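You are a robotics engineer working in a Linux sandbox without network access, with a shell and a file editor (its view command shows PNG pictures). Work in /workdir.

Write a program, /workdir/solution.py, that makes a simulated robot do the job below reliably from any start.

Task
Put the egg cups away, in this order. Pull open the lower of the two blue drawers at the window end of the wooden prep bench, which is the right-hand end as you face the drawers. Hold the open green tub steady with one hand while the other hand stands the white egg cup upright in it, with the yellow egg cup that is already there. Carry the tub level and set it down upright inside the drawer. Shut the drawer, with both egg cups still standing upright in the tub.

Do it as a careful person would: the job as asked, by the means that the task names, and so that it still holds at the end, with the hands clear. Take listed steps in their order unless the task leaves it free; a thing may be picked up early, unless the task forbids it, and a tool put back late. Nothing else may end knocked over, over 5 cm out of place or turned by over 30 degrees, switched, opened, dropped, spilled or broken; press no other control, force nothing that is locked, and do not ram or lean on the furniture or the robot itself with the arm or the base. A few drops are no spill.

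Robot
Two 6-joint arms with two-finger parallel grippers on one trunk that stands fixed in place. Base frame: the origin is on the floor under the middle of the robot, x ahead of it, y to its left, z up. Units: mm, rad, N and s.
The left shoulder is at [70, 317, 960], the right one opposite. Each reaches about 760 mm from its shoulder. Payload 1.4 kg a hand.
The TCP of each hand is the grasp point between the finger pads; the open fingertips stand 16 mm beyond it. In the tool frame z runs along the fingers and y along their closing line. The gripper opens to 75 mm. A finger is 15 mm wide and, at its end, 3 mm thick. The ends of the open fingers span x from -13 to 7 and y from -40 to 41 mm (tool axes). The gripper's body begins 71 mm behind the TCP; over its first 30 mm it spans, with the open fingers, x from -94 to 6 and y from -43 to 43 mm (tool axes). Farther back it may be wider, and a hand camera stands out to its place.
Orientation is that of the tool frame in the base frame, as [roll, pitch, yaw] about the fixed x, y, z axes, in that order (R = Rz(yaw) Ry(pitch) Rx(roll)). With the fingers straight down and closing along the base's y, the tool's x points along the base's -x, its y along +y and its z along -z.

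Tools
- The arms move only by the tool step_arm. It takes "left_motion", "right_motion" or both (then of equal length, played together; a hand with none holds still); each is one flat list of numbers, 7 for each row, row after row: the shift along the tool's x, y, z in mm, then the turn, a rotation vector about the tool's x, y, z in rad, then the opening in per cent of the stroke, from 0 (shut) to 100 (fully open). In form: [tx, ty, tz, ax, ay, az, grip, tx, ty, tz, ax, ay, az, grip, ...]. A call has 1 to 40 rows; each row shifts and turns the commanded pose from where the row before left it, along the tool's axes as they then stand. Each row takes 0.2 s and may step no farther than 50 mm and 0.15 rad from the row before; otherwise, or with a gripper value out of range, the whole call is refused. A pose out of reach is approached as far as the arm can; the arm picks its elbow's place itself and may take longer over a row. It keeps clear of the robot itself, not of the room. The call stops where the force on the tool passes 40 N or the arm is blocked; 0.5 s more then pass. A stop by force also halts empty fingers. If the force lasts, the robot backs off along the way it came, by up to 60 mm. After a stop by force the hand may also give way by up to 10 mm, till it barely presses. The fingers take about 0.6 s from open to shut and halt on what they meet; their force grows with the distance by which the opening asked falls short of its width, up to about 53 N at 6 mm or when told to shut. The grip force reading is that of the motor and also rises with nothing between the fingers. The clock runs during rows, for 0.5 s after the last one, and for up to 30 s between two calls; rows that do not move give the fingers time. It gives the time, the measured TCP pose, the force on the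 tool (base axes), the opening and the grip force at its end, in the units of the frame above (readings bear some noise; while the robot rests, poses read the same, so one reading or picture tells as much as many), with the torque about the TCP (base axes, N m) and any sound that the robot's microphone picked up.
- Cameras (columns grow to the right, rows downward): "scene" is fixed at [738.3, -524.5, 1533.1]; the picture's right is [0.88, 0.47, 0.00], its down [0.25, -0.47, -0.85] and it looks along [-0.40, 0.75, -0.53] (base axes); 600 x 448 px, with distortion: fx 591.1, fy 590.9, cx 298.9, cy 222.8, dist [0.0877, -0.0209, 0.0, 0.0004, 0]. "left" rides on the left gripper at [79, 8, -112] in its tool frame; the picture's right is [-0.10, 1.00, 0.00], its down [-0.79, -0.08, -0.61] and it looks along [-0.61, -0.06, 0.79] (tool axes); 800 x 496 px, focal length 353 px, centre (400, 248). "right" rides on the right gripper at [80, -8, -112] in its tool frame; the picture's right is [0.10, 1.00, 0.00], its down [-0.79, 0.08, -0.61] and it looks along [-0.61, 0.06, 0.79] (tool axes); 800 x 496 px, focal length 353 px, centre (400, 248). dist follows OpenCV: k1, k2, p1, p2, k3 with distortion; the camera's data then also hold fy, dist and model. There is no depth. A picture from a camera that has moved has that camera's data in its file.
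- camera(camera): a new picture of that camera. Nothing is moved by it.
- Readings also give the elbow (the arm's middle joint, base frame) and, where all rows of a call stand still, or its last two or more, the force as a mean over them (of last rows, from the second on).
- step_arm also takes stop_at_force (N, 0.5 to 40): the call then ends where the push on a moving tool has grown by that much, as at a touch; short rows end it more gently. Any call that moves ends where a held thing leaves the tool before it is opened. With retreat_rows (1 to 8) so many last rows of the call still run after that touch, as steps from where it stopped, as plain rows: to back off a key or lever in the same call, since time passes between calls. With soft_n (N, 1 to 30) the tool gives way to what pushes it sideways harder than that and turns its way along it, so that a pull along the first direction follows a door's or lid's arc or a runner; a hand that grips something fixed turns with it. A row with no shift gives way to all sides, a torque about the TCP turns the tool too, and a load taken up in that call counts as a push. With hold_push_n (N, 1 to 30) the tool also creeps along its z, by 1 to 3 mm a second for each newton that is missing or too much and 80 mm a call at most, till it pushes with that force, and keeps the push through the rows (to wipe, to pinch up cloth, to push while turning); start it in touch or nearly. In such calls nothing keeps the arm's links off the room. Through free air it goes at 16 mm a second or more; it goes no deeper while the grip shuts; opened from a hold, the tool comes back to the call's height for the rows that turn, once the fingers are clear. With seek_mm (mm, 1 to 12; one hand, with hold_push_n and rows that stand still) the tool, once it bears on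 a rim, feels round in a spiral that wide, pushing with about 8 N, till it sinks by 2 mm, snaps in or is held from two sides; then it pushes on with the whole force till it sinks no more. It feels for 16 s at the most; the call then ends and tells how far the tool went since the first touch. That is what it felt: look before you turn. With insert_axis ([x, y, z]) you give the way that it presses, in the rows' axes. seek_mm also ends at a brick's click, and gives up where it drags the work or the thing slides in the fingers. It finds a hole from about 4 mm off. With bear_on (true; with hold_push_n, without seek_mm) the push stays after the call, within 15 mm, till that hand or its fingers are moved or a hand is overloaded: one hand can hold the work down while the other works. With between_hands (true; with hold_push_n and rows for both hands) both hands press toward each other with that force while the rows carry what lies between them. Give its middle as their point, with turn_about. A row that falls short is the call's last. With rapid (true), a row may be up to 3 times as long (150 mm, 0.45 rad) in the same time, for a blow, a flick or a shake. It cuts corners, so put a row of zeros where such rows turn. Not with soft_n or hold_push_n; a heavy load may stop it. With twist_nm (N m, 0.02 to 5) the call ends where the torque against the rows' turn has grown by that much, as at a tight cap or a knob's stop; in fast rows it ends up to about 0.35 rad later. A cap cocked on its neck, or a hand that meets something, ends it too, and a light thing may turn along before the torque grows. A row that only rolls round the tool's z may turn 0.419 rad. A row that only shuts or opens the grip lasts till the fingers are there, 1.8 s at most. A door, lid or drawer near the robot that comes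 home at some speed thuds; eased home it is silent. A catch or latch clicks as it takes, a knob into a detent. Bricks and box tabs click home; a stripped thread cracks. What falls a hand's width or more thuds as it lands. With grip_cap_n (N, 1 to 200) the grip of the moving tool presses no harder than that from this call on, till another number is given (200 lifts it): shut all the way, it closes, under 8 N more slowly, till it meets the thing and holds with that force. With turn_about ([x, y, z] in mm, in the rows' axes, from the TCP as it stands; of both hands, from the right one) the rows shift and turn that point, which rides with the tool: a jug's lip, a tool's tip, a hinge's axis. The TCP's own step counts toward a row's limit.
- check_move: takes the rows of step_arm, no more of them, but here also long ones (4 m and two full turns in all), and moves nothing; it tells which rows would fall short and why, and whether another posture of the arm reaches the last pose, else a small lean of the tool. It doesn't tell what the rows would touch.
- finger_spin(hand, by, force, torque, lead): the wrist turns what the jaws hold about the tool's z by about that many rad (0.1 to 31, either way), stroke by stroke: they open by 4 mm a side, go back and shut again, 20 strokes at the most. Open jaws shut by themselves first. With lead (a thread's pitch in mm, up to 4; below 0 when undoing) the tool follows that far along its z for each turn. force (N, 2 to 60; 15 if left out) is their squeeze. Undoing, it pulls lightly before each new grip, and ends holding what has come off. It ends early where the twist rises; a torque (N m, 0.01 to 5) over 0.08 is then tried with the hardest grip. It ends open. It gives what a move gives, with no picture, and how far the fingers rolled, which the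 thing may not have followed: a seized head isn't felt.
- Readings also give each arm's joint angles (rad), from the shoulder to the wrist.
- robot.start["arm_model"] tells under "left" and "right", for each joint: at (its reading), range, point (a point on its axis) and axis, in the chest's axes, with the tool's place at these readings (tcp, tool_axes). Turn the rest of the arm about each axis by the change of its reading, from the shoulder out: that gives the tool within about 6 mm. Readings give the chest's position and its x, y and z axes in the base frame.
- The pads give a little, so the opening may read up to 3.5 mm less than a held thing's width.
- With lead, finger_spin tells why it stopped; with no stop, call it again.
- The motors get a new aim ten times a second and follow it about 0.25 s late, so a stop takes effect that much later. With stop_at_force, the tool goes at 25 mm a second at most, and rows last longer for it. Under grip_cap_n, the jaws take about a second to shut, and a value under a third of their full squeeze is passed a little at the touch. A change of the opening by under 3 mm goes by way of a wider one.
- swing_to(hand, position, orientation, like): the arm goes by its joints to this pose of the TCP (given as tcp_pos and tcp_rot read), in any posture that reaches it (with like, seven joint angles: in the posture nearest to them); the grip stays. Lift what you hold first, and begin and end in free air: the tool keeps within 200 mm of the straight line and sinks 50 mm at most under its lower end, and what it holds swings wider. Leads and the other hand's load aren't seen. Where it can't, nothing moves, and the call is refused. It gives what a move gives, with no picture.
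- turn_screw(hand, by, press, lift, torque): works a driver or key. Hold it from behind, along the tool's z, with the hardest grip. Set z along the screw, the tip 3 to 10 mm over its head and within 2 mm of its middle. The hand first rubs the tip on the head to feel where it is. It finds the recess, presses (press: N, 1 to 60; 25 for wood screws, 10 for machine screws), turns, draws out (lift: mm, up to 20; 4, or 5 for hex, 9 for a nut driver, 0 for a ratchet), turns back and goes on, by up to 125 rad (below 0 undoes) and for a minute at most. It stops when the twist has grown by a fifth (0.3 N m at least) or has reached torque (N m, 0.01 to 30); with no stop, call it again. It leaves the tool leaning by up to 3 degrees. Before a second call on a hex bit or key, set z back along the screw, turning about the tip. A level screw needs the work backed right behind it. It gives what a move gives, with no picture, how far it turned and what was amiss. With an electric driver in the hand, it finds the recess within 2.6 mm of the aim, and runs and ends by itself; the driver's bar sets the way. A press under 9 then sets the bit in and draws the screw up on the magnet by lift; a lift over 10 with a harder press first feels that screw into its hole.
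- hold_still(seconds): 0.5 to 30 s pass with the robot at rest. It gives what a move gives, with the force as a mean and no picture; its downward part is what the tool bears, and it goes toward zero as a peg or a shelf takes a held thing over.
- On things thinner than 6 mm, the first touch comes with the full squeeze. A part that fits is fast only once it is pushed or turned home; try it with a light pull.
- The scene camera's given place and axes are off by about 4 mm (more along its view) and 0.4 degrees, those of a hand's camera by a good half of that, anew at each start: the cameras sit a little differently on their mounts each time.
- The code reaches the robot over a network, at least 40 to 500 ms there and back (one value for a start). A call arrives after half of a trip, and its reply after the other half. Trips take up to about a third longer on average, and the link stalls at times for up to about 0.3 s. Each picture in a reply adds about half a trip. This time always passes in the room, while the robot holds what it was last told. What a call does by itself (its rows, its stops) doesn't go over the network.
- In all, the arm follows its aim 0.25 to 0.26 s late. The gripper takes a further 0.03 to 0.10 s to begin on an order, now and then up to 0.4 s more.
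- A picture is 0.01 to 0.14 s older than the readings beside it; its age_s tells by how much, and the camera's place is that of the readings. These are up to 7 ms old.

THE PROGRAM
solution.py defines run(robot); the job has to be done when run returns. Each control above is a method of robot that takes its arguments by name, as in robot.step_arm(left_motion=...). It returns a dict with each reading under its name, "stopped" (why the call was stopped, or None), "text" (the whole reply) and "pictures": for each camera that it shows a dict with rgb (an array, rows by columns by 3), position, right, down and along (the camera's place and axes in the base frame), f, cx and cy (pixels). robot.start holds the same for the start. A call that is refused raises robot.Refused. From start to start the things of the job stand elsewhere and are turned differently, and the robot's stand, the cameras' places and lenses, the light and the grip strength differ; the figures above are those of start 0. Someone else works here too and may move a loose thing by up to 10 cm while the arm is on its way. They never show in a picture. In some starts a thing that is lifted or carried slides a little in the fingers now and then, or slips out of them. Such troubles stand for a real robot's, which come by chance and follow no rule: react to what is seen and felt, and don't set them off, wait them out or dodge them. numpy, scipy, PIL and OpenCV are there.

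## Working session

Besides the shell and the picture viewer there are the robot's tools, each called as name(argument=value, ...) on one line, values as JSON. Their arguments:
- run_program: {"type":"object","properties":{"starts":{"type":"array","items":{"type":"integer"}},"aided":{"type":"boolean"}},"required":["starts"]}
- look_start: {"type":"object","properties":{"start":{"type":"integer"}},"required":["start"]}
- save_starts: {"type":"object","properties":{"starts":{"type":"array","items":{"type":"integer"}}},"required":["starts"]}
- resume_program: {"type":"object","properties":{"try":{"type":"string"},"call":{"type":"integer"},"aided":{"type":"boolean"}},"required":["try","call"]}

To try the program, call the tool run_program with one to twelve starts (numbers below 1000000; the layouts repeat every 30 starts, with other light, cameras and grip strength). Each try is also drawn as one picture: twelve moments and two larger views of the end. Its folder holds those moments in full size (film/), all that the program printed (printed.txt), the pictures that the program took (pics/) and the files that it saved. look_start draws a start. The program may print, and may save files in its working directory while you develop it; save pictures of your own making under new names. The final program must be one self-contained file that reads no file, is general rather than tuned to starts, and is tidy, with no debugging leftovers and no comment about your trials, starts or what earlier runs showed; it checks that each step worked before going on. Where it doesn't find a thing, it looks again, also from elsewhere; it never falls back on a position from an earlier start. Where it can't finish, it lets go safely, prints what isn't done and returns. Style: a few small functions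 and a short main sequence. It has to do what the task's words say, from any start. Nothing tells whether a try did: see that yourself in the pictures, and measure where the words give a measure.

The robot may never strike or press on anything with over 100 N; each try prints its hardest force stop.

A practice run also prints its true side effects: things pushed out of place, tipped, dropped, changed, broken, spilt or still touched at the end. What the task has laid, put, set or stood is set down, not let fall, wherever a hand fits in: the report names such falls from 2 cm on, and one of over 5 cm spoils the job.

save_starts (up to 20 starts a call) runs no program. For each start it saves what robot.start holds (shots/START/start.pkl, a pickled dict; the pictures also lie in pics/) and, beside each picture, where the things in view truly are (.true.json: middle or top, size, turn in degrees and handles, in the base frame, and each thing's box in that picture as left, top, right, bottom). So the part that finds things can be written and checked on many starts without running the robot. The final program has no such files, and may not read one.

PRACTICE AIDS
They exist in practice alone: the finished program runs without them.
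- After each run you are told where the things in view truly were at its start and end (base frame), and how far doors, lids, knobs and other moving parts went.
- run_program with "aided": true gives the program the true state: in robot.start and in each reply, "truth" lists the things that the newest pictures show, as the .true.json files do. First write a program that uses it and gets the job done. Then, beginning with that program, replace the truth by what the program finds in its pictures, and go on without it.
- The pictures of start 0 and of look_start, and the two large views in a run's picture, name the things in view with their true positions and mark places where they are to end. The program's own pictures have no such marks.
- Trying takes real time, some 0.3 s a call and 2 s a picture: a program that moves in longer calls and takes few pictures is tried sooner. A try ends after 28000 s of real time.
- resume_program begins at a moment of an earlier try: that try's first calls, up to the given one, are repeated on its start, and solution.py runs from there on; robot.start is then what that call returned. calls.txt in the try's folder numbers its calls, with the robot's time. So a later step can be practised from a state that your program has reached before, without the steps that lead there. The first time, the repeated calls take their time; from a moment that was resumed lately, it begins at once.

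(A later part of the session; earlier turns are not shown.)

View /workdir/dev/m.png

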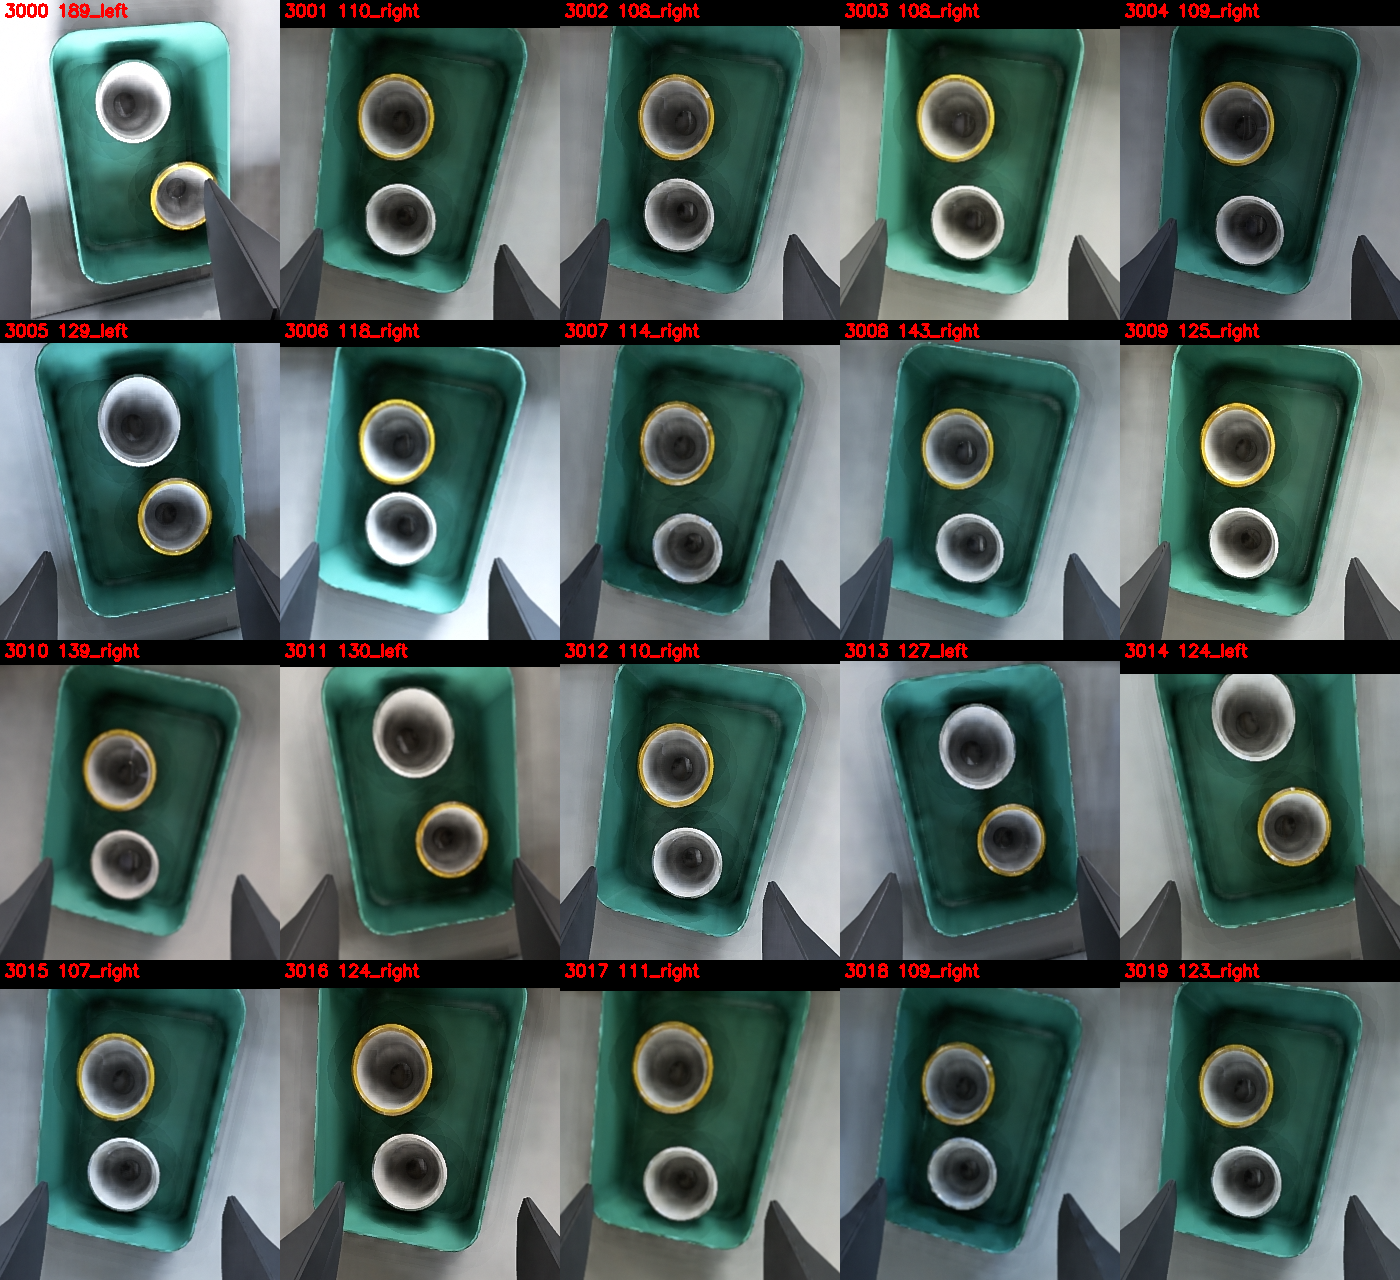

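run_program(starts=[3020,3021,3022,3023,3024,3025,3026,3027,3028,3029])

```text
start 3020: the program ran to its end; ended at 243 s after 111 calls; force stops 0; side effects: none; picture: runs/060_start3020/film.png
truly, at the start (base frame, mm): fourth lower bench drawer from the left middle [762.0, -151.0, 619.0], slid to 0.0 (shut 0.0, open 405.0); egg cup middle [690.0, 78.0, 898.0], turned -122.0 degrees; laundry pod tub middle [620.0, -130.0, 907.0], turned 90.0 degrees; pod tub top [620.0, -130.0, 884.0], turned 90.0 degrees; egg cup middle [635.0, -155.0, 902.0], turned 90.0 degrees; third upper bench drawer from the left middle [763.0, 283.0, 754.0], slid to 0.0 (shut 0.0, open 405.0); fourth upper bench drawer from the left middle [763.0, -151.0, 754.0], slid to 0.0 (shut 0.0, open 405.0)
truly, at the end (base frame, mm): fourth lower bench drawer from the left middle [762.0, -151.0, 619.0], slid to -0.0 (shut 0.0, open 405.0); egg cup middle [817.0, -129.0, 620.0], turned 178.0 degrees; laundry pod tub middle [822.0, -169.0, 625.0], turned 90.0 degrees
truly, parts that move: fourth lower bench drawer from the left slides from 0 (shut) to 405 (open) mm: 0 at the start, 0 to 347 on the way, -0 at the end; third upper bench drawer from the left slides from 0 (shut) to 405 (open) mm: 0 at the start, 0 to 0 on the way, 0 at the end; fourth upper bench drawer from the left slides from 0 (shut) to 405 (open) mm: 0 at the start, 0 to 0 on the way, 0 at the end

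start 3021: the program ran to its end; ended at 275 s after 125 calls; force stops 0; side effects: none; picture: runs/060_start3021/film.png
truly, at the start (base frame, mm): fourth lower bench drawer from the left middle [762.0, -101.0, 619.0], slid to 0.0 (shut 0.0, open 405.0); egg cup middle [764.0, 63.0, 898.0], turned 165.0 degrees; laundry pod tub middle [620.0, -80.0, 907.0], turned 90.0 degrees; pod tub top [620.0, -80.0, 884.0], turned 90.0 degrees; egg cup middle [635.0, -105.0, 902.0], turned 90.0 degrees; third upper bench drawer from the left middle [763.0, 333.0, 754.0], slid to 0.0 (shut 0.0, open 405.0); fourth upper bench drawer from the left middle [763.0, -101.0, 754.0], slid to 0.0 (shut 0.0, open 405.0)
truly, at the end (base frame, mm): fourth lower bench drawer from the left middle [762.0, -101.0, 619.0], slid to -0.0 (shut 0.0, open 405.0); egg cup middle [818.0, -77.0, 620.0], turned 103.0 degrees; laundry pod tub middle [820.0, -119.0, 625.0], turned 91.0 degrees
truly, parts that move: fourth lower bench drawer from the left slides from 0 (shut) to 405 (open) mm: 0 at the start, 0 to 350.7 on the way, -0 at the end; third upper bench drawer from the left slides from 0 (shut) to 405 (open) mm: 0 at the start, 0 to 0 on the way, 0 at the end; fourth upper bench drawer from the left slides from 0 (shut) to 405 (open) mm: 0 at the start, 0 to 0 on the way, 0 at the end

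start 3022: the program ran to its end; ended at 270 s after 122 calls; force stops 0; side effects: none; picture: runs/060_start3022/film.png
truly, at the start (base frame, mm): fourth lower bench drawer from the left middle [712.0, -51.0, 619.0], slid to 0.0 (shut 0.0, open 405.0); egg cup middle [678.0, 206.0, 898.0], turned -90.0 degrees; laundry pod tub middle [570.0, -30.0, 907.0], turned 90.0 degrees; pod tub top [570.0, -30.0, 884.0], turned 90.0 degrees; egg cup middle [585.0, -55.0, 902.0], turned 90.0 degrees; third upper bench drawer from the left middle [713.0, 383.0, 754.0], slid to 0.0 (shut 0.0, open 405.0); egg middle [805.0, 217.0, 913.0], turned -84.0 degrees; third lower bench drawer from the left middle [712.0, 383.0, 619.0], slid to -0.0 (shut 0.0, open 405.0); fourth upper bench drawer from the left middle [713.0, -51.0, 754.0], slid to 0.0 (shut 0.0, open 405.0); egg middle [805.0, 147.0, 913.0], turned -82.0 degrees; orange half middle [842.0, 358.0, 911.0], turned 90.0 degrees
truly, at the end (base frame, mm): fourth lower bench drawer from the left middle [712.0, -51.0, 619.0], slid to 0.1 (shut 0.0, open 405.0); egg cup middle [730.0, -24.0, 620.0], turned -169.0 degrees; laundry pod tub middle [735.0, -66.0, 625.0], turned 88.0 degrees
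truly, parts that move: fourth lower bench drawer from the left slides from 0 (shut) to 405 (open) mm: 0 at the start, 0 to 296.6 on the way, 0.1 at the end; third upper bench drawer from the left slides from 0 (shut) to 405 (open) mm: 0 at the start, 0 to 0 on the way, 0 at the end; third lower bench drawer from the left slides from 0 (shut) to 405 (open) mm: -0 at the start, -0 to -0 on the way, -0 at the end; fourth upper bench drawer from the left slides from 0 (shut) to 405 (open) mm: 0 at the start, 0 to 0 on the way, 0 at the end
Trying again: the white egg cup is not where it was

start 3023: the program ran to its end; ended at 266 s after 115 calls; force stops 0; side effects: none; picture: runs/060_start3023/film.png
truly, at the start (base frame, mm): fourth lower bench drawer from the left middle [762.0, -101.0, 619.0], slid to 0.0 (shut 0.0, open 405.0); egg cup middle [607.0, 181.0, 898.0], turned 85.0 degrees; laundry pod tub middle [620.0, -80.0, 907.0], turned 90.0 degrees; pod tub top [620.0, -80.0, 884.0], turned 90.0 degrees; egg cup middle [635.0, -105.0, 902.0], turned 90.0 degrees; third upper bench drawer from the left middle [763.0, 333.0, 754.0], slid to 0.0 (shut 0.0, open 405.0); fourth upper bench drawer from the left middle [763.0, -101.0, 754.0], slid to 0.0 (shut 0.0, open 405.0)
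truly, at the end (base frame, mm): fourth lower bench drawer from the left middle [762.0, -101.0, 619.0], slid to 0.2 (shut 0.0, open 405.0); egg cup middle [824.0, -77.0, 620.0], turned 15.0 degrees; laundry pod tub middle [826.0, -118.0, 625.0], turned 87.0 degrees
truly, parts that move: fourth lower bench drawer from the left slides from 0 (shut) to 405 (open) mm: 0 at the start, 0 to 334.2 on the way, 0.2 at the end; third upper bench drawer from the left slides from 0 (shut) to 405 (open) mm: 0 at the start, 0 to 0 on the way, 0 at the end; fourth upper bench drawer from the left slides from 0 (shut) to 405 (open) mm: 0 at the start, 0 to 0 on the way, 0 at the end

start 3024: the program ran to its end; ended at 304 s after 135 calls; force stops 0; side effects: none; picture: runs/060_start3024/film.png
truly, at the start (base frame, mm): fourth lower bench drawer from the left middle [762.0, -151.0, 619.0], slid to 0.0 (shut 0.0, open 405.0); egg cup middle [612.0, 105.0, 898.0], turned 127.0 degrees; laundry pod tub middle [620.0, -130.0, 907.0], turned 90.0 degrees; pod tub top [620.0, -130.0, 884.0], turned 90.0 degrees; egg cup middle [635.0, -155.0, 902.0], turned 90.0 degrees; third upper bench drawer from the left middle [763.0, 283.0, 754.0], slid to 0.0 (shut 0.0, open 405.0); fourth upper bench drawer from the left middle [763.0, -151.0, 754.0], slid to 0.0 (shut 0.0, open 405.0)
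truly, at the end (base frame, mm): fourth lower bench drawer from the left middle [762.0, -151.0, 619.0], slid to -0.0 (shut 0.0, open 405.0); egg cup middle [812.0, -128.0, 620.0], turned 69.0 degrees; laundry pod tub middle [815.0, -170.0, 625.0], turned 90.0 degrees
truly, parts that move: fourth lower bench drawer from the left slides from 0 (shut) to 405 (open) mm: 0 at the start, 0 to 339 on the way, -0 at the end; third upper bench drawer from the left slides from 0 (shut) to 405 (open) mm: 0 at the start, 0 to 0 on the way, 0 at the end; fourth upper bench drawer from the left slides from 0 (shut) to 405 (open) mm: 0 at the start, 0 to 0 on the way, 0 at the end
Trying again: the tub has slid in the fingers

start 3025: the program ran to its end; ended at 276 s after 109 calls; force stops 0; side effects: none; picture: runs/060_start3025/film.png
truly, at the start (base frame, mm): fourth lower bench drawer from the left middle [762.0, -101.0, 619.0], slid to 0.0 (shut 0.0, open 405.0); egg cup middle [679.0, 231.0, 898.0], turned 24.0 degrees; laundry pod tub middle [620.0, -80.0, 907.0], turned 90.0 degrees; pod tub top [620.0, -80.0, 884.0], turned 90.0 degrees; egg cup middle [635.0, -105.0, 902.0], turned 90.0 degrees; third upper bench drawer from the left middle [763.0, 333.0, 754.0], slid to 0.0 (shut 0.0, open 405.0); fourth upper bench drawer from the left middle [763.0, -101.0, 754.0], slid to 0.0 (shut 0.0, open 405.0)
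truly, at the end (base frame, mm): fourth lower bench drawer from the left middle [762.0, -101.0, 619.0], slid to 0.4 (shut 0.0, open 405.0); egg cup middle [804.0, -74.0, 620.0], turned -52.0 degrees; laundry pod tub middle [807.0, -118.0, 625.0], turned 88.0 degrees
truly, parts that move: fourth lower bench drawer from the left slides from 0 (shut) to 405 (open) mm: 0 at the start, 0 to 344.3 on the way, 0.4 at the end; third upper bench drawer from the left slides from 0 (shut) to 405 (open) mm: 0 at the start, 0 to 0 on the way, 0 at the end; fourth upper bench drawer from the left slides from 0 (shut) to 405 (open) mm: 0 at the start, 0 to 0 on the way, 0 at the end

start 3026: the program ran to its end; ended at 302 s after 125 calls; force stops 0; side effects: none; picture: runs/060_start3026/film.png
truly, at the start (base frame, mm): fourth lower bench drawer from the left middle [646.0, 503.0, 619.0], slid to 0.0 (shut 0.0, open 405.0); egg cup middle [476.0, 616.0, 898.0], turned 88.0 degrees; laundry pod tub middle [530.0, 417.0, 907.0], turned 135.0 degrees; pod tub top [530.0, 417.0, 884.0], turned 135.0 degrees; third upper bench drawer from the left middle [339.0, 810.0, 754.0], slid to 0.0 (shut 0.0, open 405.0); third lower bench drawer from the left middle [339.0, 810.0, 619.0], slid to -0.0 (shut 0.0, open 405.0); orange half middle [448.0, 884.0, 911.0], turned 135.0 degrees; egg middle [522.0, 758.0, 913.0], turned -39.0 degrees; orange half middle [380.0, 952.0, 911.0], turned 135.0 degrees; juice glass middle [282.0, 1019.0, 928.0], turned 135.0 degrees; egg middle [571.0, 708.0, 913.0], turned -37.0 degrees; small board middle [438.0, 948.0, 887.0], turned 135.0 degrees; egg middle [560.0, 797.0, 913.0], turned -30.0 degrees; egg tray middle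 [587.0, 771.0, 888.0], turned 135.0 degrees; orange half middle [502.0, 943.0, 911.0], turned 135.0 degrees; egg cup middle [559.0, 410.0, 902.0], turned 135.0 degrees
truly, at the end (base frame, mm): fourth lower bench drawer from the left middle [646.0, 503.0, 619.0], slid to -0.0 (shut 0.0, open 405.0)
truly, parts that move: fourth lower bench drawer from the left slides from 0 (shut) to 405 (open) mm: 0 at the start, 0 to 393.7 on the way, -0 at the end; third upper bench drawer from the left slides from 0 (shut) to 405 (open) mm: 0 at the start, 0 to 0 on the way, 0 at the end; third lower bench drawer from the left slides from 0 (shut) to 405 (open) mm: -0 at the start, -0 to -0 on the way, -0 at the end; fourth upper bench drawer from the left slides from 0 (shut) to 405 (open) mm: 0 at the start, 0 to 0 on the way, 0 at the end

start 3027: the program ran to its end; ended at 238 s after 110 calls; force stops 0; side effects: none; picture: runs/060_start3027/film.png
truly, at the start (base frame, mm): fourth lower bench drawer from the left middle [712.0, -101.0, 619.0], slid to 0.0 (shut 0.0, open 405.0); egg cup middle [545.0, 137.0, 898.0], turned 119.0 degrees; laundry pod tub middle [570.0, -80.0, 907.0], turned 90.0 degrees; pod tub top [570.0, -80.0, 884.0], turned 90.0 degrees; egg cup middle [585.0, -105.0, 902.0], turned 90.0 degrees; third upper bench drawer from the left middle [713.0, 333.0, 754.0], slid to 0.0 (shut 0.0, open 405.0); fourth upper bench drawer from the left middle [713.0, -101.0, 754.0], slid to 0.0 (shut 0.0, open 405.0); third lower bench drawer from the left middle [712.0, 333.0, 619.0], slid to -0.0 (shut 0.0, open 405.0); egg middle [805.0, 167.0, 913.0], turned -84.0 degrees
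truly, at the end (base frame, mm): fourth lower bench drawer from the left middle [712.0, -101.0, 619.0], slid to -0.0 (shut 0.0, open 405.0); egg cup middle [728.0, -70.0, 620.0], turned 58.0 degrees; laundry pod tub middle [731.0, -118.0, 625.0], turned 90.0 degrees
truly, parts that move: fourth lower bench drawer from the left slides from 0 (shut) to 405 (open) mm: 0 at the start, 0 to 299.8 on the way, -0 at the end; third upper bench drawer from the left slides from 0 (shut) to 405 (open) mm: 0 at the start, 0 to 0 on the way, 0 at the end; fourth upper bench drawer from the left slides from 0 (shut) to 405 (open) mm: 0 at the start, 0 to 0 on the way, 0 at the end; third lower bench drawer from the left slides from 0 (shut) to 405 (open) mm: -0 at the start, -0 to -0 on the way, -0 at the end

start 3028: the program ran to its end; ended at 258 s after 108 calls; force stops 0; side effects: none; picture: runs/060_start3028/film.png
truly, at the start (base frame, mm): fourth lower bench drawer from the left middle [762.0, -151.0, 619.0], slid to 0.0 (shut 0.0, open 405.0); egg cup middle [638.0, 166.0, 898.0], turned -170.0 degrees; laundry pod tub middle [620.0, -130.0, 907.0], turned 90.0 degrees; pod tub top [620.0, -130.0, 884.0], turned 90.0 degrees; egg cup middle [635.0, -155.0, 902.0], turned 90.0 degrees; third upper bench drawer from the left middle [763.0, 283.0, 754.0], slid to 0.0 (shut 0.0, open 405.0); fourth upper bench drawer from the left middle [763.0, -151.0, 754.0], slid to 0.0 (shut 0.0, open 405.0)
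truly, at the end (base frame, mm): fourth lower bench drawer from the left middle [762.0, -151.0, 619.0], slid to -0.0 (shut 0.0, open 405.0); egg cup middle [802.0, -124.0, 620.0], turned 118.0 degrees; laundry pod tub middle [800.0, -168.0, 625.0], turned 86.0 degrees
truly, parts that move: fourth lower bench drawer from the left slides from 0 (shut) to 405 (open) mm: 0 at the start, 0 to 329.7 on the way, -0 at the end; third upper bench drawer from the left slides from 0 (shut) to 405 (open) mm: 0 at the start, 0 to 0 on the way, 0 at the end; fourth upper bench drawer from the left slides from 0 (shut) to 405 (open) mm: 0 at the start, 0 to 0 on the way, 0 at the end

start 3029: the program ran to its end; ended at 251 s after 109 calls; force stops 0; side effects: none; picture: runs/060_start3029/film.png
truly, at the start (base frame, mm): fourth lower bench drawer from the left middle [812.0, -151.0, 619.0], slid to 0.0 (shut 0.0, open 405.0); egg cup middle [648.0, 78.0, 898.0], turned 73.0 degrees; laundry pod tub middle [670.0, -130.0, 907.0], turned 90.0 degrees; pod tub top [670.0, -130.0, 884.0], turned 90.0 degrees; egg cup middle [685.0, -155.0, 902.0], turned 90.0 degrees; third upper bench drawer from the left middle [813.0, 283.0, 754.0], slid to 0.0 (shut 0.0, open 405.0)
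truly, at the end (base frame, mm): fourth lower bench drawer from the left middle [812.0, -151.0, 619.0], slid to 0.6 (shut 0.0, open 405.0); egg cup middle [868.0, -131.0, 620.0], turned 18.0 degrees; laundry pod tub middle [872.0, -175.0, 625.0], turned 90.0 degrees
truly, parts that move: fourth lower bench drawer from the left slides from 0 (shut) to 405 (open) mm: 0 at the start, 0 to 366.9 on the way, 0.6 at the end; third upper bench drawer from the left slides from 0 (shut) to 405 (open) mm: 0 at the start, 0 to 0 on the way, 0 at the end; fourth upper bench drawer from the left slides from 0 (shut) to 405 (open) mm: 0 at the start, 0 to 0 on the way, 0 at the end
```

```bash
cd /workdir; python dev/over.py '060*'; cp solution.py final_v060.py; cmp solution.py runs/060_start3029/solution.py && echo same; grep -n "open(\|imwrite\|imread\|truth\|pickle\|import \|print(" solution.py; python -m pyflakes solution.py 2>&1 | head; cat src/b_vision.py
```

```text
same
6:import contextlib
7:import itertools
9:import cv2
10:import numpy as np
11:from numpy.linalg import inv, norm
12:from scipy.spatial import ConvexHull
13:from scipy.spatial.transform import Rotation
49:            print("Trying again:", trouble)
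634:    def open(self):
926:        drawer.open()
935:        print(f"Stopped: {trouble}. Not done: {', '.join(undone)}.")
python3.13: No module named pyflakes


# ---------------------------------------------------------------- seeing
# A model gives, for an eye in the thing's frame, points on the thing's edges. Each comes with a second
# point further along the edge and with the change of colour from the edge's left to its right.

BLUER, GREENER, WARMER = np.array([-2.0, 0, 2]), np.array([-3.0, 3, 0]), np.array([6.5, 0, -4])
MORE_RED, MORE_BLUE = np.array([4.0, 0, 0]), np.array([0, 0, 4.0])


def edge(start, end, change, count):
    points, way = np.linspace(start, end, count), np.subtract(end, start)
    return np.stack([points, points + way / norm(way), [change] * count], 1)


def loop(half, corner, height):
    """Points round a level rectangle with round corners."""
    angles = np.linspace(0, 2 * np.pi, 48, endpoint=False) + np.pi / 48
    rays = np.stack([np.cos(angles), np.sin(angles)], 1)
    return np.insert(np.sign(rays) * (half - corner) + corner * rays, 2, height, axis=1)


def outline(points, eye, change, count):
    """The outline of a convex thing as the eye sees it, at even steps, with the outside on its right."""
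    rays = (points - eye) / norm(points - eye, axis=1)[:, None]
    axis = rays.mean(0)
    right = np.cross(axis, [0, 0, 1])
    flat = rays @ np.transpose([right, np.cross(right, axis)]) / (rays @ axis)[:, None]
    order = ConvexHull(flat).vertices
    order = [*order, order[0]]
    marks = np.cumsum([0, *norm(np.diff(rays[order], axis=0), axis=1)])
    places = (np.arange(count)[:, None] + [0, 0.2]) * marks[-1] / count
    line = np.stack([np.interp(places, marks, column) for column in points[order].T], -1)
    return np.concatenate([line, np.tile(change, (count, 1, 1))], 1)


def near_side(edges, eye):
    """The edges of a level loop that are turned to the eye."""
    return edges[np.sum(np.cross(edges[:, 1] - edges[:, 0], [0, 0, 1]) * (eye - edges[:, 0]), 1) > 0]


def bar_model(eye, y=0, z=LOWER_BAR, count=24):
    middle, half = np.array([0, y, z]), np.array([0, BAR_HALF, 0])
    side = np.cross(half, eye - middle)
    side *= BAR_RADIUS / norm(side)
    edges = []
    for way in (1, -1):
        edges.append(edge(middle + way * (side - half), middle + way * (side + half), BLUER, count))
        edges.append(edge(middle + way * (half + side / 2), middle + way * (half - side / 2), BLUER, count // 8))
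    return np.vstack(edges)


def bench_model(eye):
    slab = SLAB_FRONT if eye[2] > SLAB_UNDERSIDE else FACE_X
    inner = FACE_X + (LEG_WIDTH if eye[1] > LEG_Y + LEG_WIDTH else 0)
    return np.vstack([
        edge([slab, 700, SLAB_UNDERSIDE], [slab, LEG_Y + 40, SLAB_UNDERSIDE], BLUER, 50),
        edge([FACE_X, -PANEL_HALF, PANEL_BOTTOM], [FACE_X, 700, PANEL_BOTTOM], BLUER, 50),
        edge([FACE_X, LEG_Y, 800], [FACE_X, LEG_Y, 150], BLUER, 36),
        edge([inner, LEG_Y + LEG_WIDTH, 150], [inner, LEG_Y + LEG_WIDTH, 480], BLUER, 12),
        *(bar_model(eye, y, z, 8 if y else 24) for y in (0, DRAWER_PITCH) for z in (LOWER_BAR, UPPER_BAR))])


def panel_model(eye):
    lines = [(FACE_X, PANEL_TOP, MORE_BLUE), (PANEL_BACK, PANEL_TOP, WARMER), (FACE_X, PANEL_BOTTOM, BLUER)]
    return np.vstack([edge([x, -PANEL_HALF, z], [x, PANEL_HALF, z], change, 80)
                      for x, z, change in lines if z == PANEL_TOP or eye[0] < x])


def tub_model(eye):
    shell = np.vstack([loop(TUB_HALF + 2, TUB_CORNER + 2, TUB_HEIGHT), loop(TUB_HALF - 3, 15, 2)])
    mouth = near_side(outline(loop(TUB_HALF, TUB_CORNER, TUB_HEIGHT), eye, MORE_RED, 70), eye)
    return np.vstack([outline(shell, eye, -GREENER, 110), mouth[mouth[:, 0, 2] < eye[2] - 3]])


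def cup_model(eye, outside=WARMER, rim=MORE_BLUE):
    bowl = outline(np.vstack([loop(radius, radius, z) for radius, z in CUP_BOWL]), eye, outside, 60)
    foot = outline(np.vstack([loop(CUP_FOOT, CUP_FOOT, z) for z in (0, 9)]), eye, outside, 24)
    mouth = outline(loop(CUP_MOUTH, CUP_MOUTH, CUP_HEIGHT - 0.5), eye, 0.6 * rim, 40)
    steep = eye[2] > 0.7 * norm(eye[:2])
    return np.vstack([bowl[bowl[:, 0, 2] > 12], foot[foot[:, 0, 2] < (-1 if steep else 4)], near_side(mouth, eye)])


def cup_in_tub_model(eye):
    rim = outline(loop(CUP_RADIUS, CUP_RADIUS, CUP_HEIGHT - 1), eye, -MORE_RED, 44)
    mouth = outline(loop(CUP_MOUTH, CUP_MOUTH, CUP_HEIGHT - 0.5), eye, 0.6 * MORE_RED, 50)
    return np.vstack([rim, near_side(mouth, eye)])


def fallen_cup_model(eye):
    """A cup that lies in the tub, on its bowl and the edge of its foot, with its mouth towards x."""
    lying = shift(-14) @ spin([0, 60, 0]) @ shift(-CUP_FOOT)
    edges = cup_model(apply(inv(lying), eye), -MORE_RED, MORE_RED)
    return np.concatenate([apply(lying, edges[:, :2]), edges[:, 2:]], 1)


class View:
    """A picture without distortion and without the gripper, and the geometry of its camera."""

    def __init__(self, picture, arm=None):
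        correction = arm.pose @ inv(arm.reading) if arm else np.eye(4)
        self.focus, self.eye = picture["f"], apply(correction, picture["position"])
        lens = np.array([[self.focus, 0, picture["cx"]], [0, picture.get("fy", self.focus), picture["cy"]], [0, 0, 1.]])
        self.matrix = lens @ [picture["right"], picture["down"], picture["along"]] @ correction[:3, :3].T
        rgb = cv2.undistort(picture["rgb"].astype(np.float32), lens, np.float64(picture.get("dist", [0] * 5)))
        self.log = np.log(cv2.GaussianBlur(rgb, (0, 0), 0.6) + 15)
        for way in (1, -1) if arm else ():
            finger = [[x, way * (arm.width / 2 + y), z] for x, y, z in FINGER]
            for part in finger, PALM:
                corners = cv2.convexHull(np.int32(self.project(apply(arm.pose, part))))
                cv2.fillConvexPoly(self.log, corners, [np.nan] * 3)

    def project(self, points):
        rays = (points - self.eye) @ self.matrix.T
        return rays[..., :2] / np.maximum(rays[..., 2:], 1)

    def across(self, poses, edges):
        """The pixels of the edges' points at the poses, and the directions to the edges' right, as complex numbers."""
        cameras = np.float32(self.matrix @ (shift(*-self.eye) @ poses)[:, :3])
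        points = np.float32(np.insert(edges[:, :2], 3, 1, axis=2)).transpose(1, 2, 0)
        here, ahead = ((rays[:, 0] + 1j * rays[:, 1]) / np.maximum(rays[:, 2], 1) for rays in cameras @ points[:, None])
        return here, 1j * (ahead - here) / (abs(ahead - here) + 1e-9)

    def colours(self, pixels):
        """The logarithms of red, green and blue at the pixels; nan where hidden."""
        columns, rows = np.float32([pixels.real, pixels.imag])
        return cv2.remap(self.log, columns, rows, cv2.INTER_LINEAR, borderValue=[np.nan] * 3)

    def contrast(self, pixels, step, edges):
        """How much the colour changes across the pixels as it should at the edges."""
        change = self.colours(pixels + step) - self.colours(pixels - step)
        return np.einsum("knc,nc->kn", change, np.float32(edges[:, 2]))


def varied(guess, pivot, changes):
    """The guess changed by x, y, z, a turn about itself, and two tilts about the pivot."""
    changes = np.atleast_2d(changes)
    turns = Rotation.from_rotvec(changes[:, 3:4] * [0, 0, 1], degrees=True)
    tilts = Rotation.from_rotvec(changes[:, [4, 5, 5]] * [1, 1, 0], degrees=True)
    poses = np.tile(guess, (len(changes), 1, 1))
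    poses[:, :3, :3] = (tilts * turns).as_matrix() @ guess[:3, :3]
    poses[:, :3, 3] = pivot + tilts.apply(guess[:3, 3] + changes[:, :3] - pivot)
    return poses


def drawn(view, posed, change, edges):
    """The edges' pixels and normals at a change of the pose, and how far its six parts move them across."""
    pixels, normals = view.across(posed(change + 0.02 * np.eye(7, 6, -1)), edges)
    return pixels[0], normals[0], ((pixels[1:] - pixels[0]) * normals[0].conj()).real / 0.02


def search(view, model, posed, grain):
    """Try many changes of the pose, ever nearer the best. Gives that, the last blur, and the pixels to a mm."""
    random, best = np.random.default_rng(0), np.zeros((1, 6))
    for stage, fineness in enumerate([1, 0.7, 0.5, 0.4, 0.3, 0.22, 0.16, 0.1]):
        eye = apply(inv(posed(best[0])[0]), view.eye)
        edges = model(eye)
        scale = view.focus / norm(edges[:, 0].mean(0) - eye)
        blur = float(max(grain * fineness * scale, 1.2))
        pixels, _, slopes = drawn(view, posed, best[0], edges)
        slopes = slopes[:, ~np.isnan(view.colours(pixels[None])[0, :, 0])] / (0.4 * blur)
        scatter = inv(slopes @ slopes.T / max(slopes.shape[1], 1) + 1.5 * np.eye(6)) if stage else np.eye(6)
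        steps = random.multivariate_normal(np.zeros(6), scatter, 900 if stage else 6000)
        trials = np.vstack([best, random.choice(best, len(steps)) + steps])
        pixels, normals = view.across(posed(trials), edges)
        scores = np.nan_to_num(np.tanh(view.contrast(pixels, blur * normals, edges))).mean(1)
        best = trials[np.argsort(0.004 * np.sum(trials ** 2, 1) - scores)[:30]]
    return best[0], blur, scale


def snap(view, model, posed, change, blur, scale):
    """Draw the model's edges onto the picture's. Gives the change of the pose, and the share that match."""
    for reach in np.array([4, 2, 1, 1]) * np.clip(blur / 3, 0.7, 2.5) + 0.5:
        edges, steps = model(apply(inv(posed(change)[0]), view.eye)), np.linspace(-reach, reach, 21)
        pixels, normals, slopes = drawn(view, posed, change, edges)
        profiles = view.contrast(pixels + steps[:, None] * normals, max(1, 0.6 * scale) * normals, edges)
        shown, profiles = ~np.isnan(profiles).any(0), np.nan_to_num(profiles)
        weights = np.clip(profiles - 0.7 * profiles.max(0), 0, None) + 1e-9
        misses, sure = steps @ weights / weights.sum(0), shown & (profiles.max(0) > 0.25)
        for _ in range(3):
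            trust = sure / (1 + (3 * misses / reach) ** 2)
            step = inv(slopes * trust @ slopes.T + 2 * np.eye(6)) @ (slopes * trust @ misses - 2 * change)
            change, misses = change + step, misses - step @ slopes
    return change, np.sum(sure & (abs(misses) < max(1.5, 1.2 * scale))) / max(shown.sum(), 0.35 * len(edges))


def fit(view, model, guess, spread, grain, pivot=None):
    """Find the model within about the spread of the guess, beginning with steps of the grain's size.

    Gives the pose as seen, that pose without tilt and change of height, and the share of edges that match."""
    def posed(changes):
        return varied(guess, view.eye if pivot is None else pivot, changes * np.array(spread, float))

    change, matches = snap(view, model, posed, *search(view, model, posed, grain))
    return (*posed(change * [[1] * 6, [1, 1, 0, 1, 0, 0]]), matches)


def ranked(fits):
    return sorted(fits, key=lambda found: -found[2])


def see_tub(view, guess, spread, grain):
    """The tub near the guess: as seen, and as it stands level."""
    seen, level, matches = ranked(fit(view, tub_model, guess, spread, size) for size in (grain, 0.6 * grain))[0]
    check(matches > 0.65, "the tub is not where it should be")
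    return seen, level


def hollowness(view, mouths):
    """How much each point looks like the middle of a white cup's mouth: grey, and darker than all round it."""
    ring = Rotation.from_rotvec(np.outer(range(0, 360, 30), [0, 0, 1]), degrees=True).apply([1, 0, 0])
    inside, rim, around = (view.colours(view.project(mouths[:, None] + size * ring) @ [1, 1j]) for size in (11, 27, 40))
    grey = np.nan_to_num(np.interp(np.ptp(inside, axis=2).max(1), (0.3, 0.9), (1, 0)))
    wood = np.mean((around @ BLUER < -0.3) | (around[..., 0] > 5.5), 1)
    depths = np.nan_to_num(np.minimum(rim, around)[..., 0] - inside[..., 0].mean(1, keepdims=True))
    return grey * wood * np.clip(np.sort(depths, 1)[:, 1:4].mean(1), 0, 0.8)


def cup_spots(view, bench):
    """The places on the bench where a white cup may stand, the likeliest first."""
    mouths = apply(bench, np.mgrid[15:330:3, BENCH_END:600:3, :1].reshape(3, -1).T + [0, 0, BENCH_TOP + CUP_HEIGHT])
    scores = hollowness(view, mouths)
    while scores.max() > 0.09:
        mouth = mouths[scores.argmax()]
        scores[norm(mouths - mouth, axis=1) < 2 * CUP_RADIUS] = 0
        yield shift(*mouth) @ shift(z=-CUP_HEIGHT)


def see_cup(view, guess, spread):
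    """The white cup near the guess: as seen, as it stands on the bench, and how much it looks like one."""
    seen, level, matches = fit(view, cup_model, guess, [spread, spread, 5, 1, 1, 1], 3 + spread / 4)
    mouths = apply(seen, np.mgrid[-9:10:3, -9:10:3, :1].reshape(3, -1).T + [0, 0, CUP_HEIGHT])
    return seen, level, matches + hollowness(view, mouths).max() if matches > 0.25 else 0
```

View /workdir/dev/m.png

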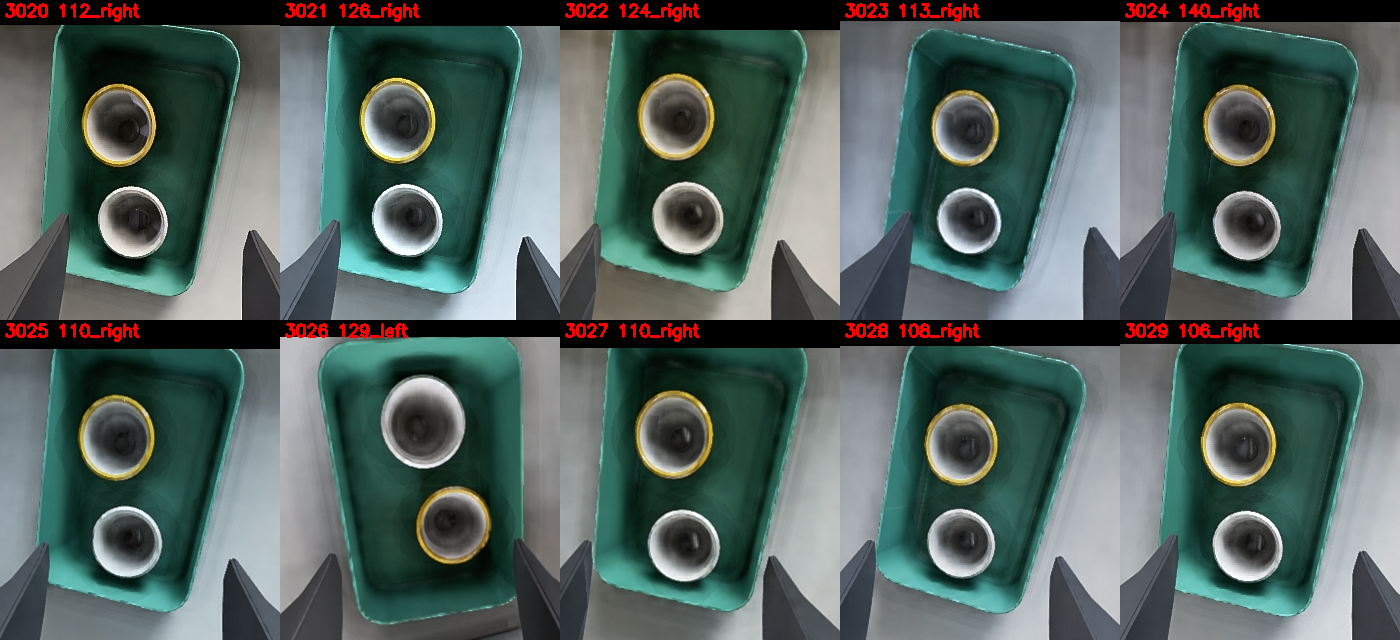

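```bash
cd /workdir; for d in runs/058* runs/059* runs/060*; do echo "$(basename $d) $(ls $d/pics/*.png | grep -v 000_ | sed 's/.*_\(.\).*/\1/' | tr -d '\n')"; done; ls runs/058_start3008/pics/*.png | xargs -n1 basename | tr '\n' ' '; python - <<'EOF'
import cv2, numpy as np
a=cv2.imread('runs/058_start3008/film.png'); b=cv2.imread('runs/060_start3029/film.png')
cv2.imwrite('dev/m.png', np.vstack([a[:600], b[600:]]))
EOF
```

```text
058_start3000 lrlllslllsllllrrrrllllllrlllllll
058_start3001 lrrrrsrrrrllllllrrrrr
058_start3002 lrrrrsrrrrllllllrrrrr
058_start3003 lrrrrsrrrrllllllrrrrr
058_start3004 lrrrrsrrrrllllllrrrrr
058_start3005 lrlllsllllrrrrllllllrllll
058_start3006 lrrrrsrrrrllllllllllrrrrr
058_start3007 lrrrrsrrrrllllllrrrrr
058_start3008 lrrrrsrrrrrllllrrrrllllllrrrrr
058_start3009 lrrrrsrrrrllllllllllrrrrr
059_start3010 lrrrrsrrrrlllllllllllllrrrrr
059_start3011 lrlllsllllrrrrllllllrllll
059_start3012 lrrrrsrrrrllllllrrrrr
059_start3013 lrlllsllllrrrrllllllrllll
059_start3014 lrlllsllllrrrrllllllrllll
059_start3015 lrrrrsrrrrllllllrrrrr
059_start3016 lrrrrsrrrrllllllllllrrrrr
059_start3017 lrrrrsrrrrllllllrrrrr
059_start3018 lrrrrsrrrrllllllrrrrr
059_start3019 lrrrrsrrrrlllllllllrrrrr
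060_start3020 lrrrrsrrrrllllllrrrrr
060_start3021 lrrrrsrrrrlllllllllrrrrr
060_start3022 lrrrrsrrrrllllllllllrrrrr
060_start3023 lrrrrsrrrrllllllrrrrr
060_start3024 lrrrrsrrrsrrrrllllllrrrrr
060_start3025 lrrrrsrrrrllllllrrrrr
060_start3026 lrlllsllllrrrrllllllrllll
060_start3027 lrrrrsrrrrllllllrrrrr
060_start3028 lrrrrsrrrrllllllrrrrr
060_start3029 lrrrrsrrrrllllllrrrrr
000_left.png 000_right.png 000_scene.png 004_left.png 005_right.png 008_right.png 010_right.png 023_right.png 038_scene.png 040_right.png 043_right.png 050_right.png 054_right.png 055_right.png 058_left.png 065_left.png 067_left.png 075_left.png 078_right.png 084_right.png 088_right.png 097_right.png 100_left.png 102_left.png 104_left.png 107_left.png 112_left.png 123_left.png 128_right.png 143_right.png 147_right.png 159_right.png 170_right.png 
```

View /workdir/dev/m.png

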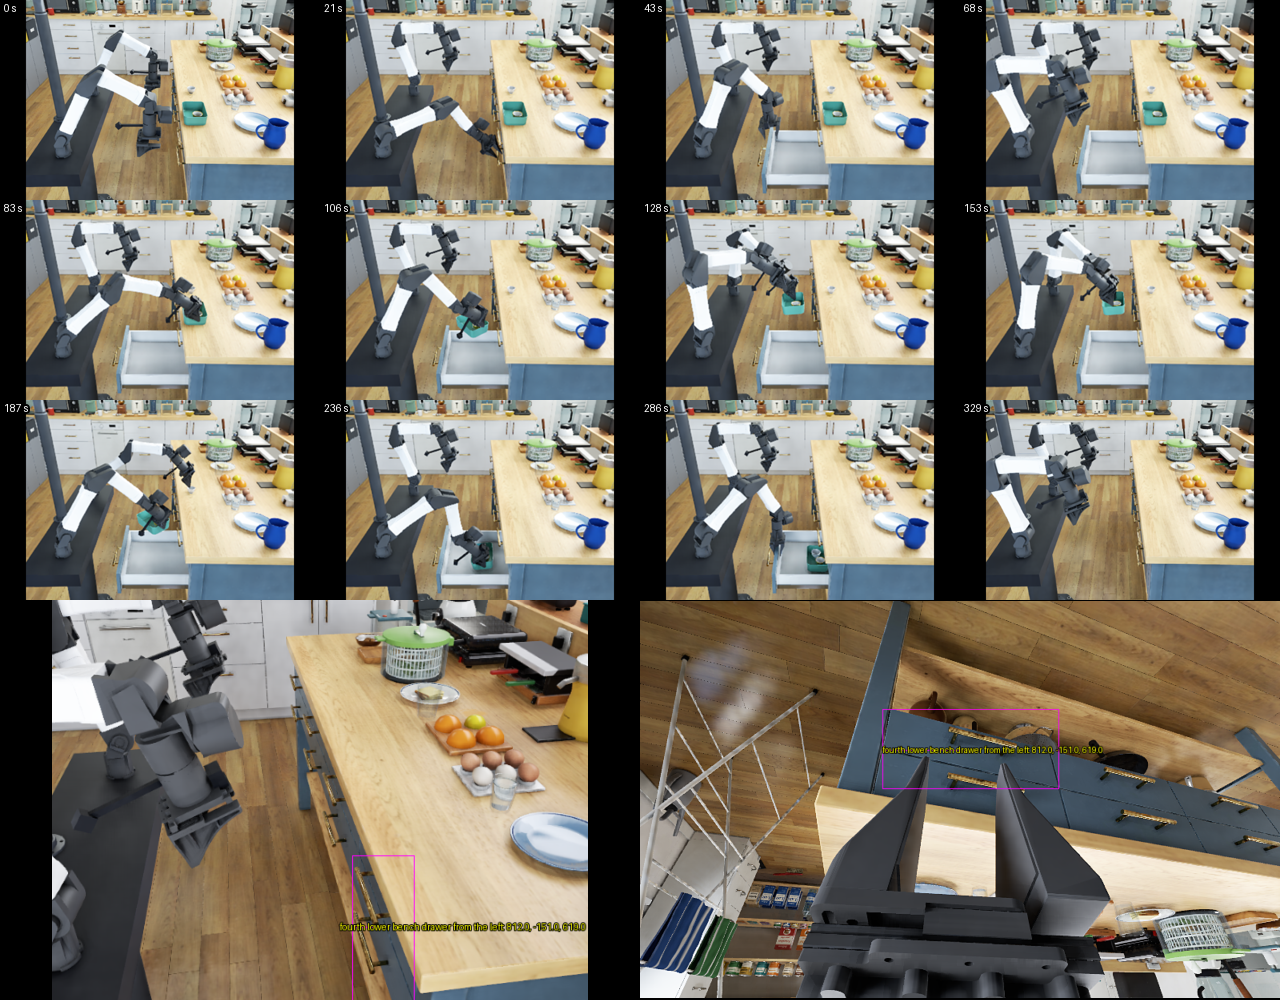

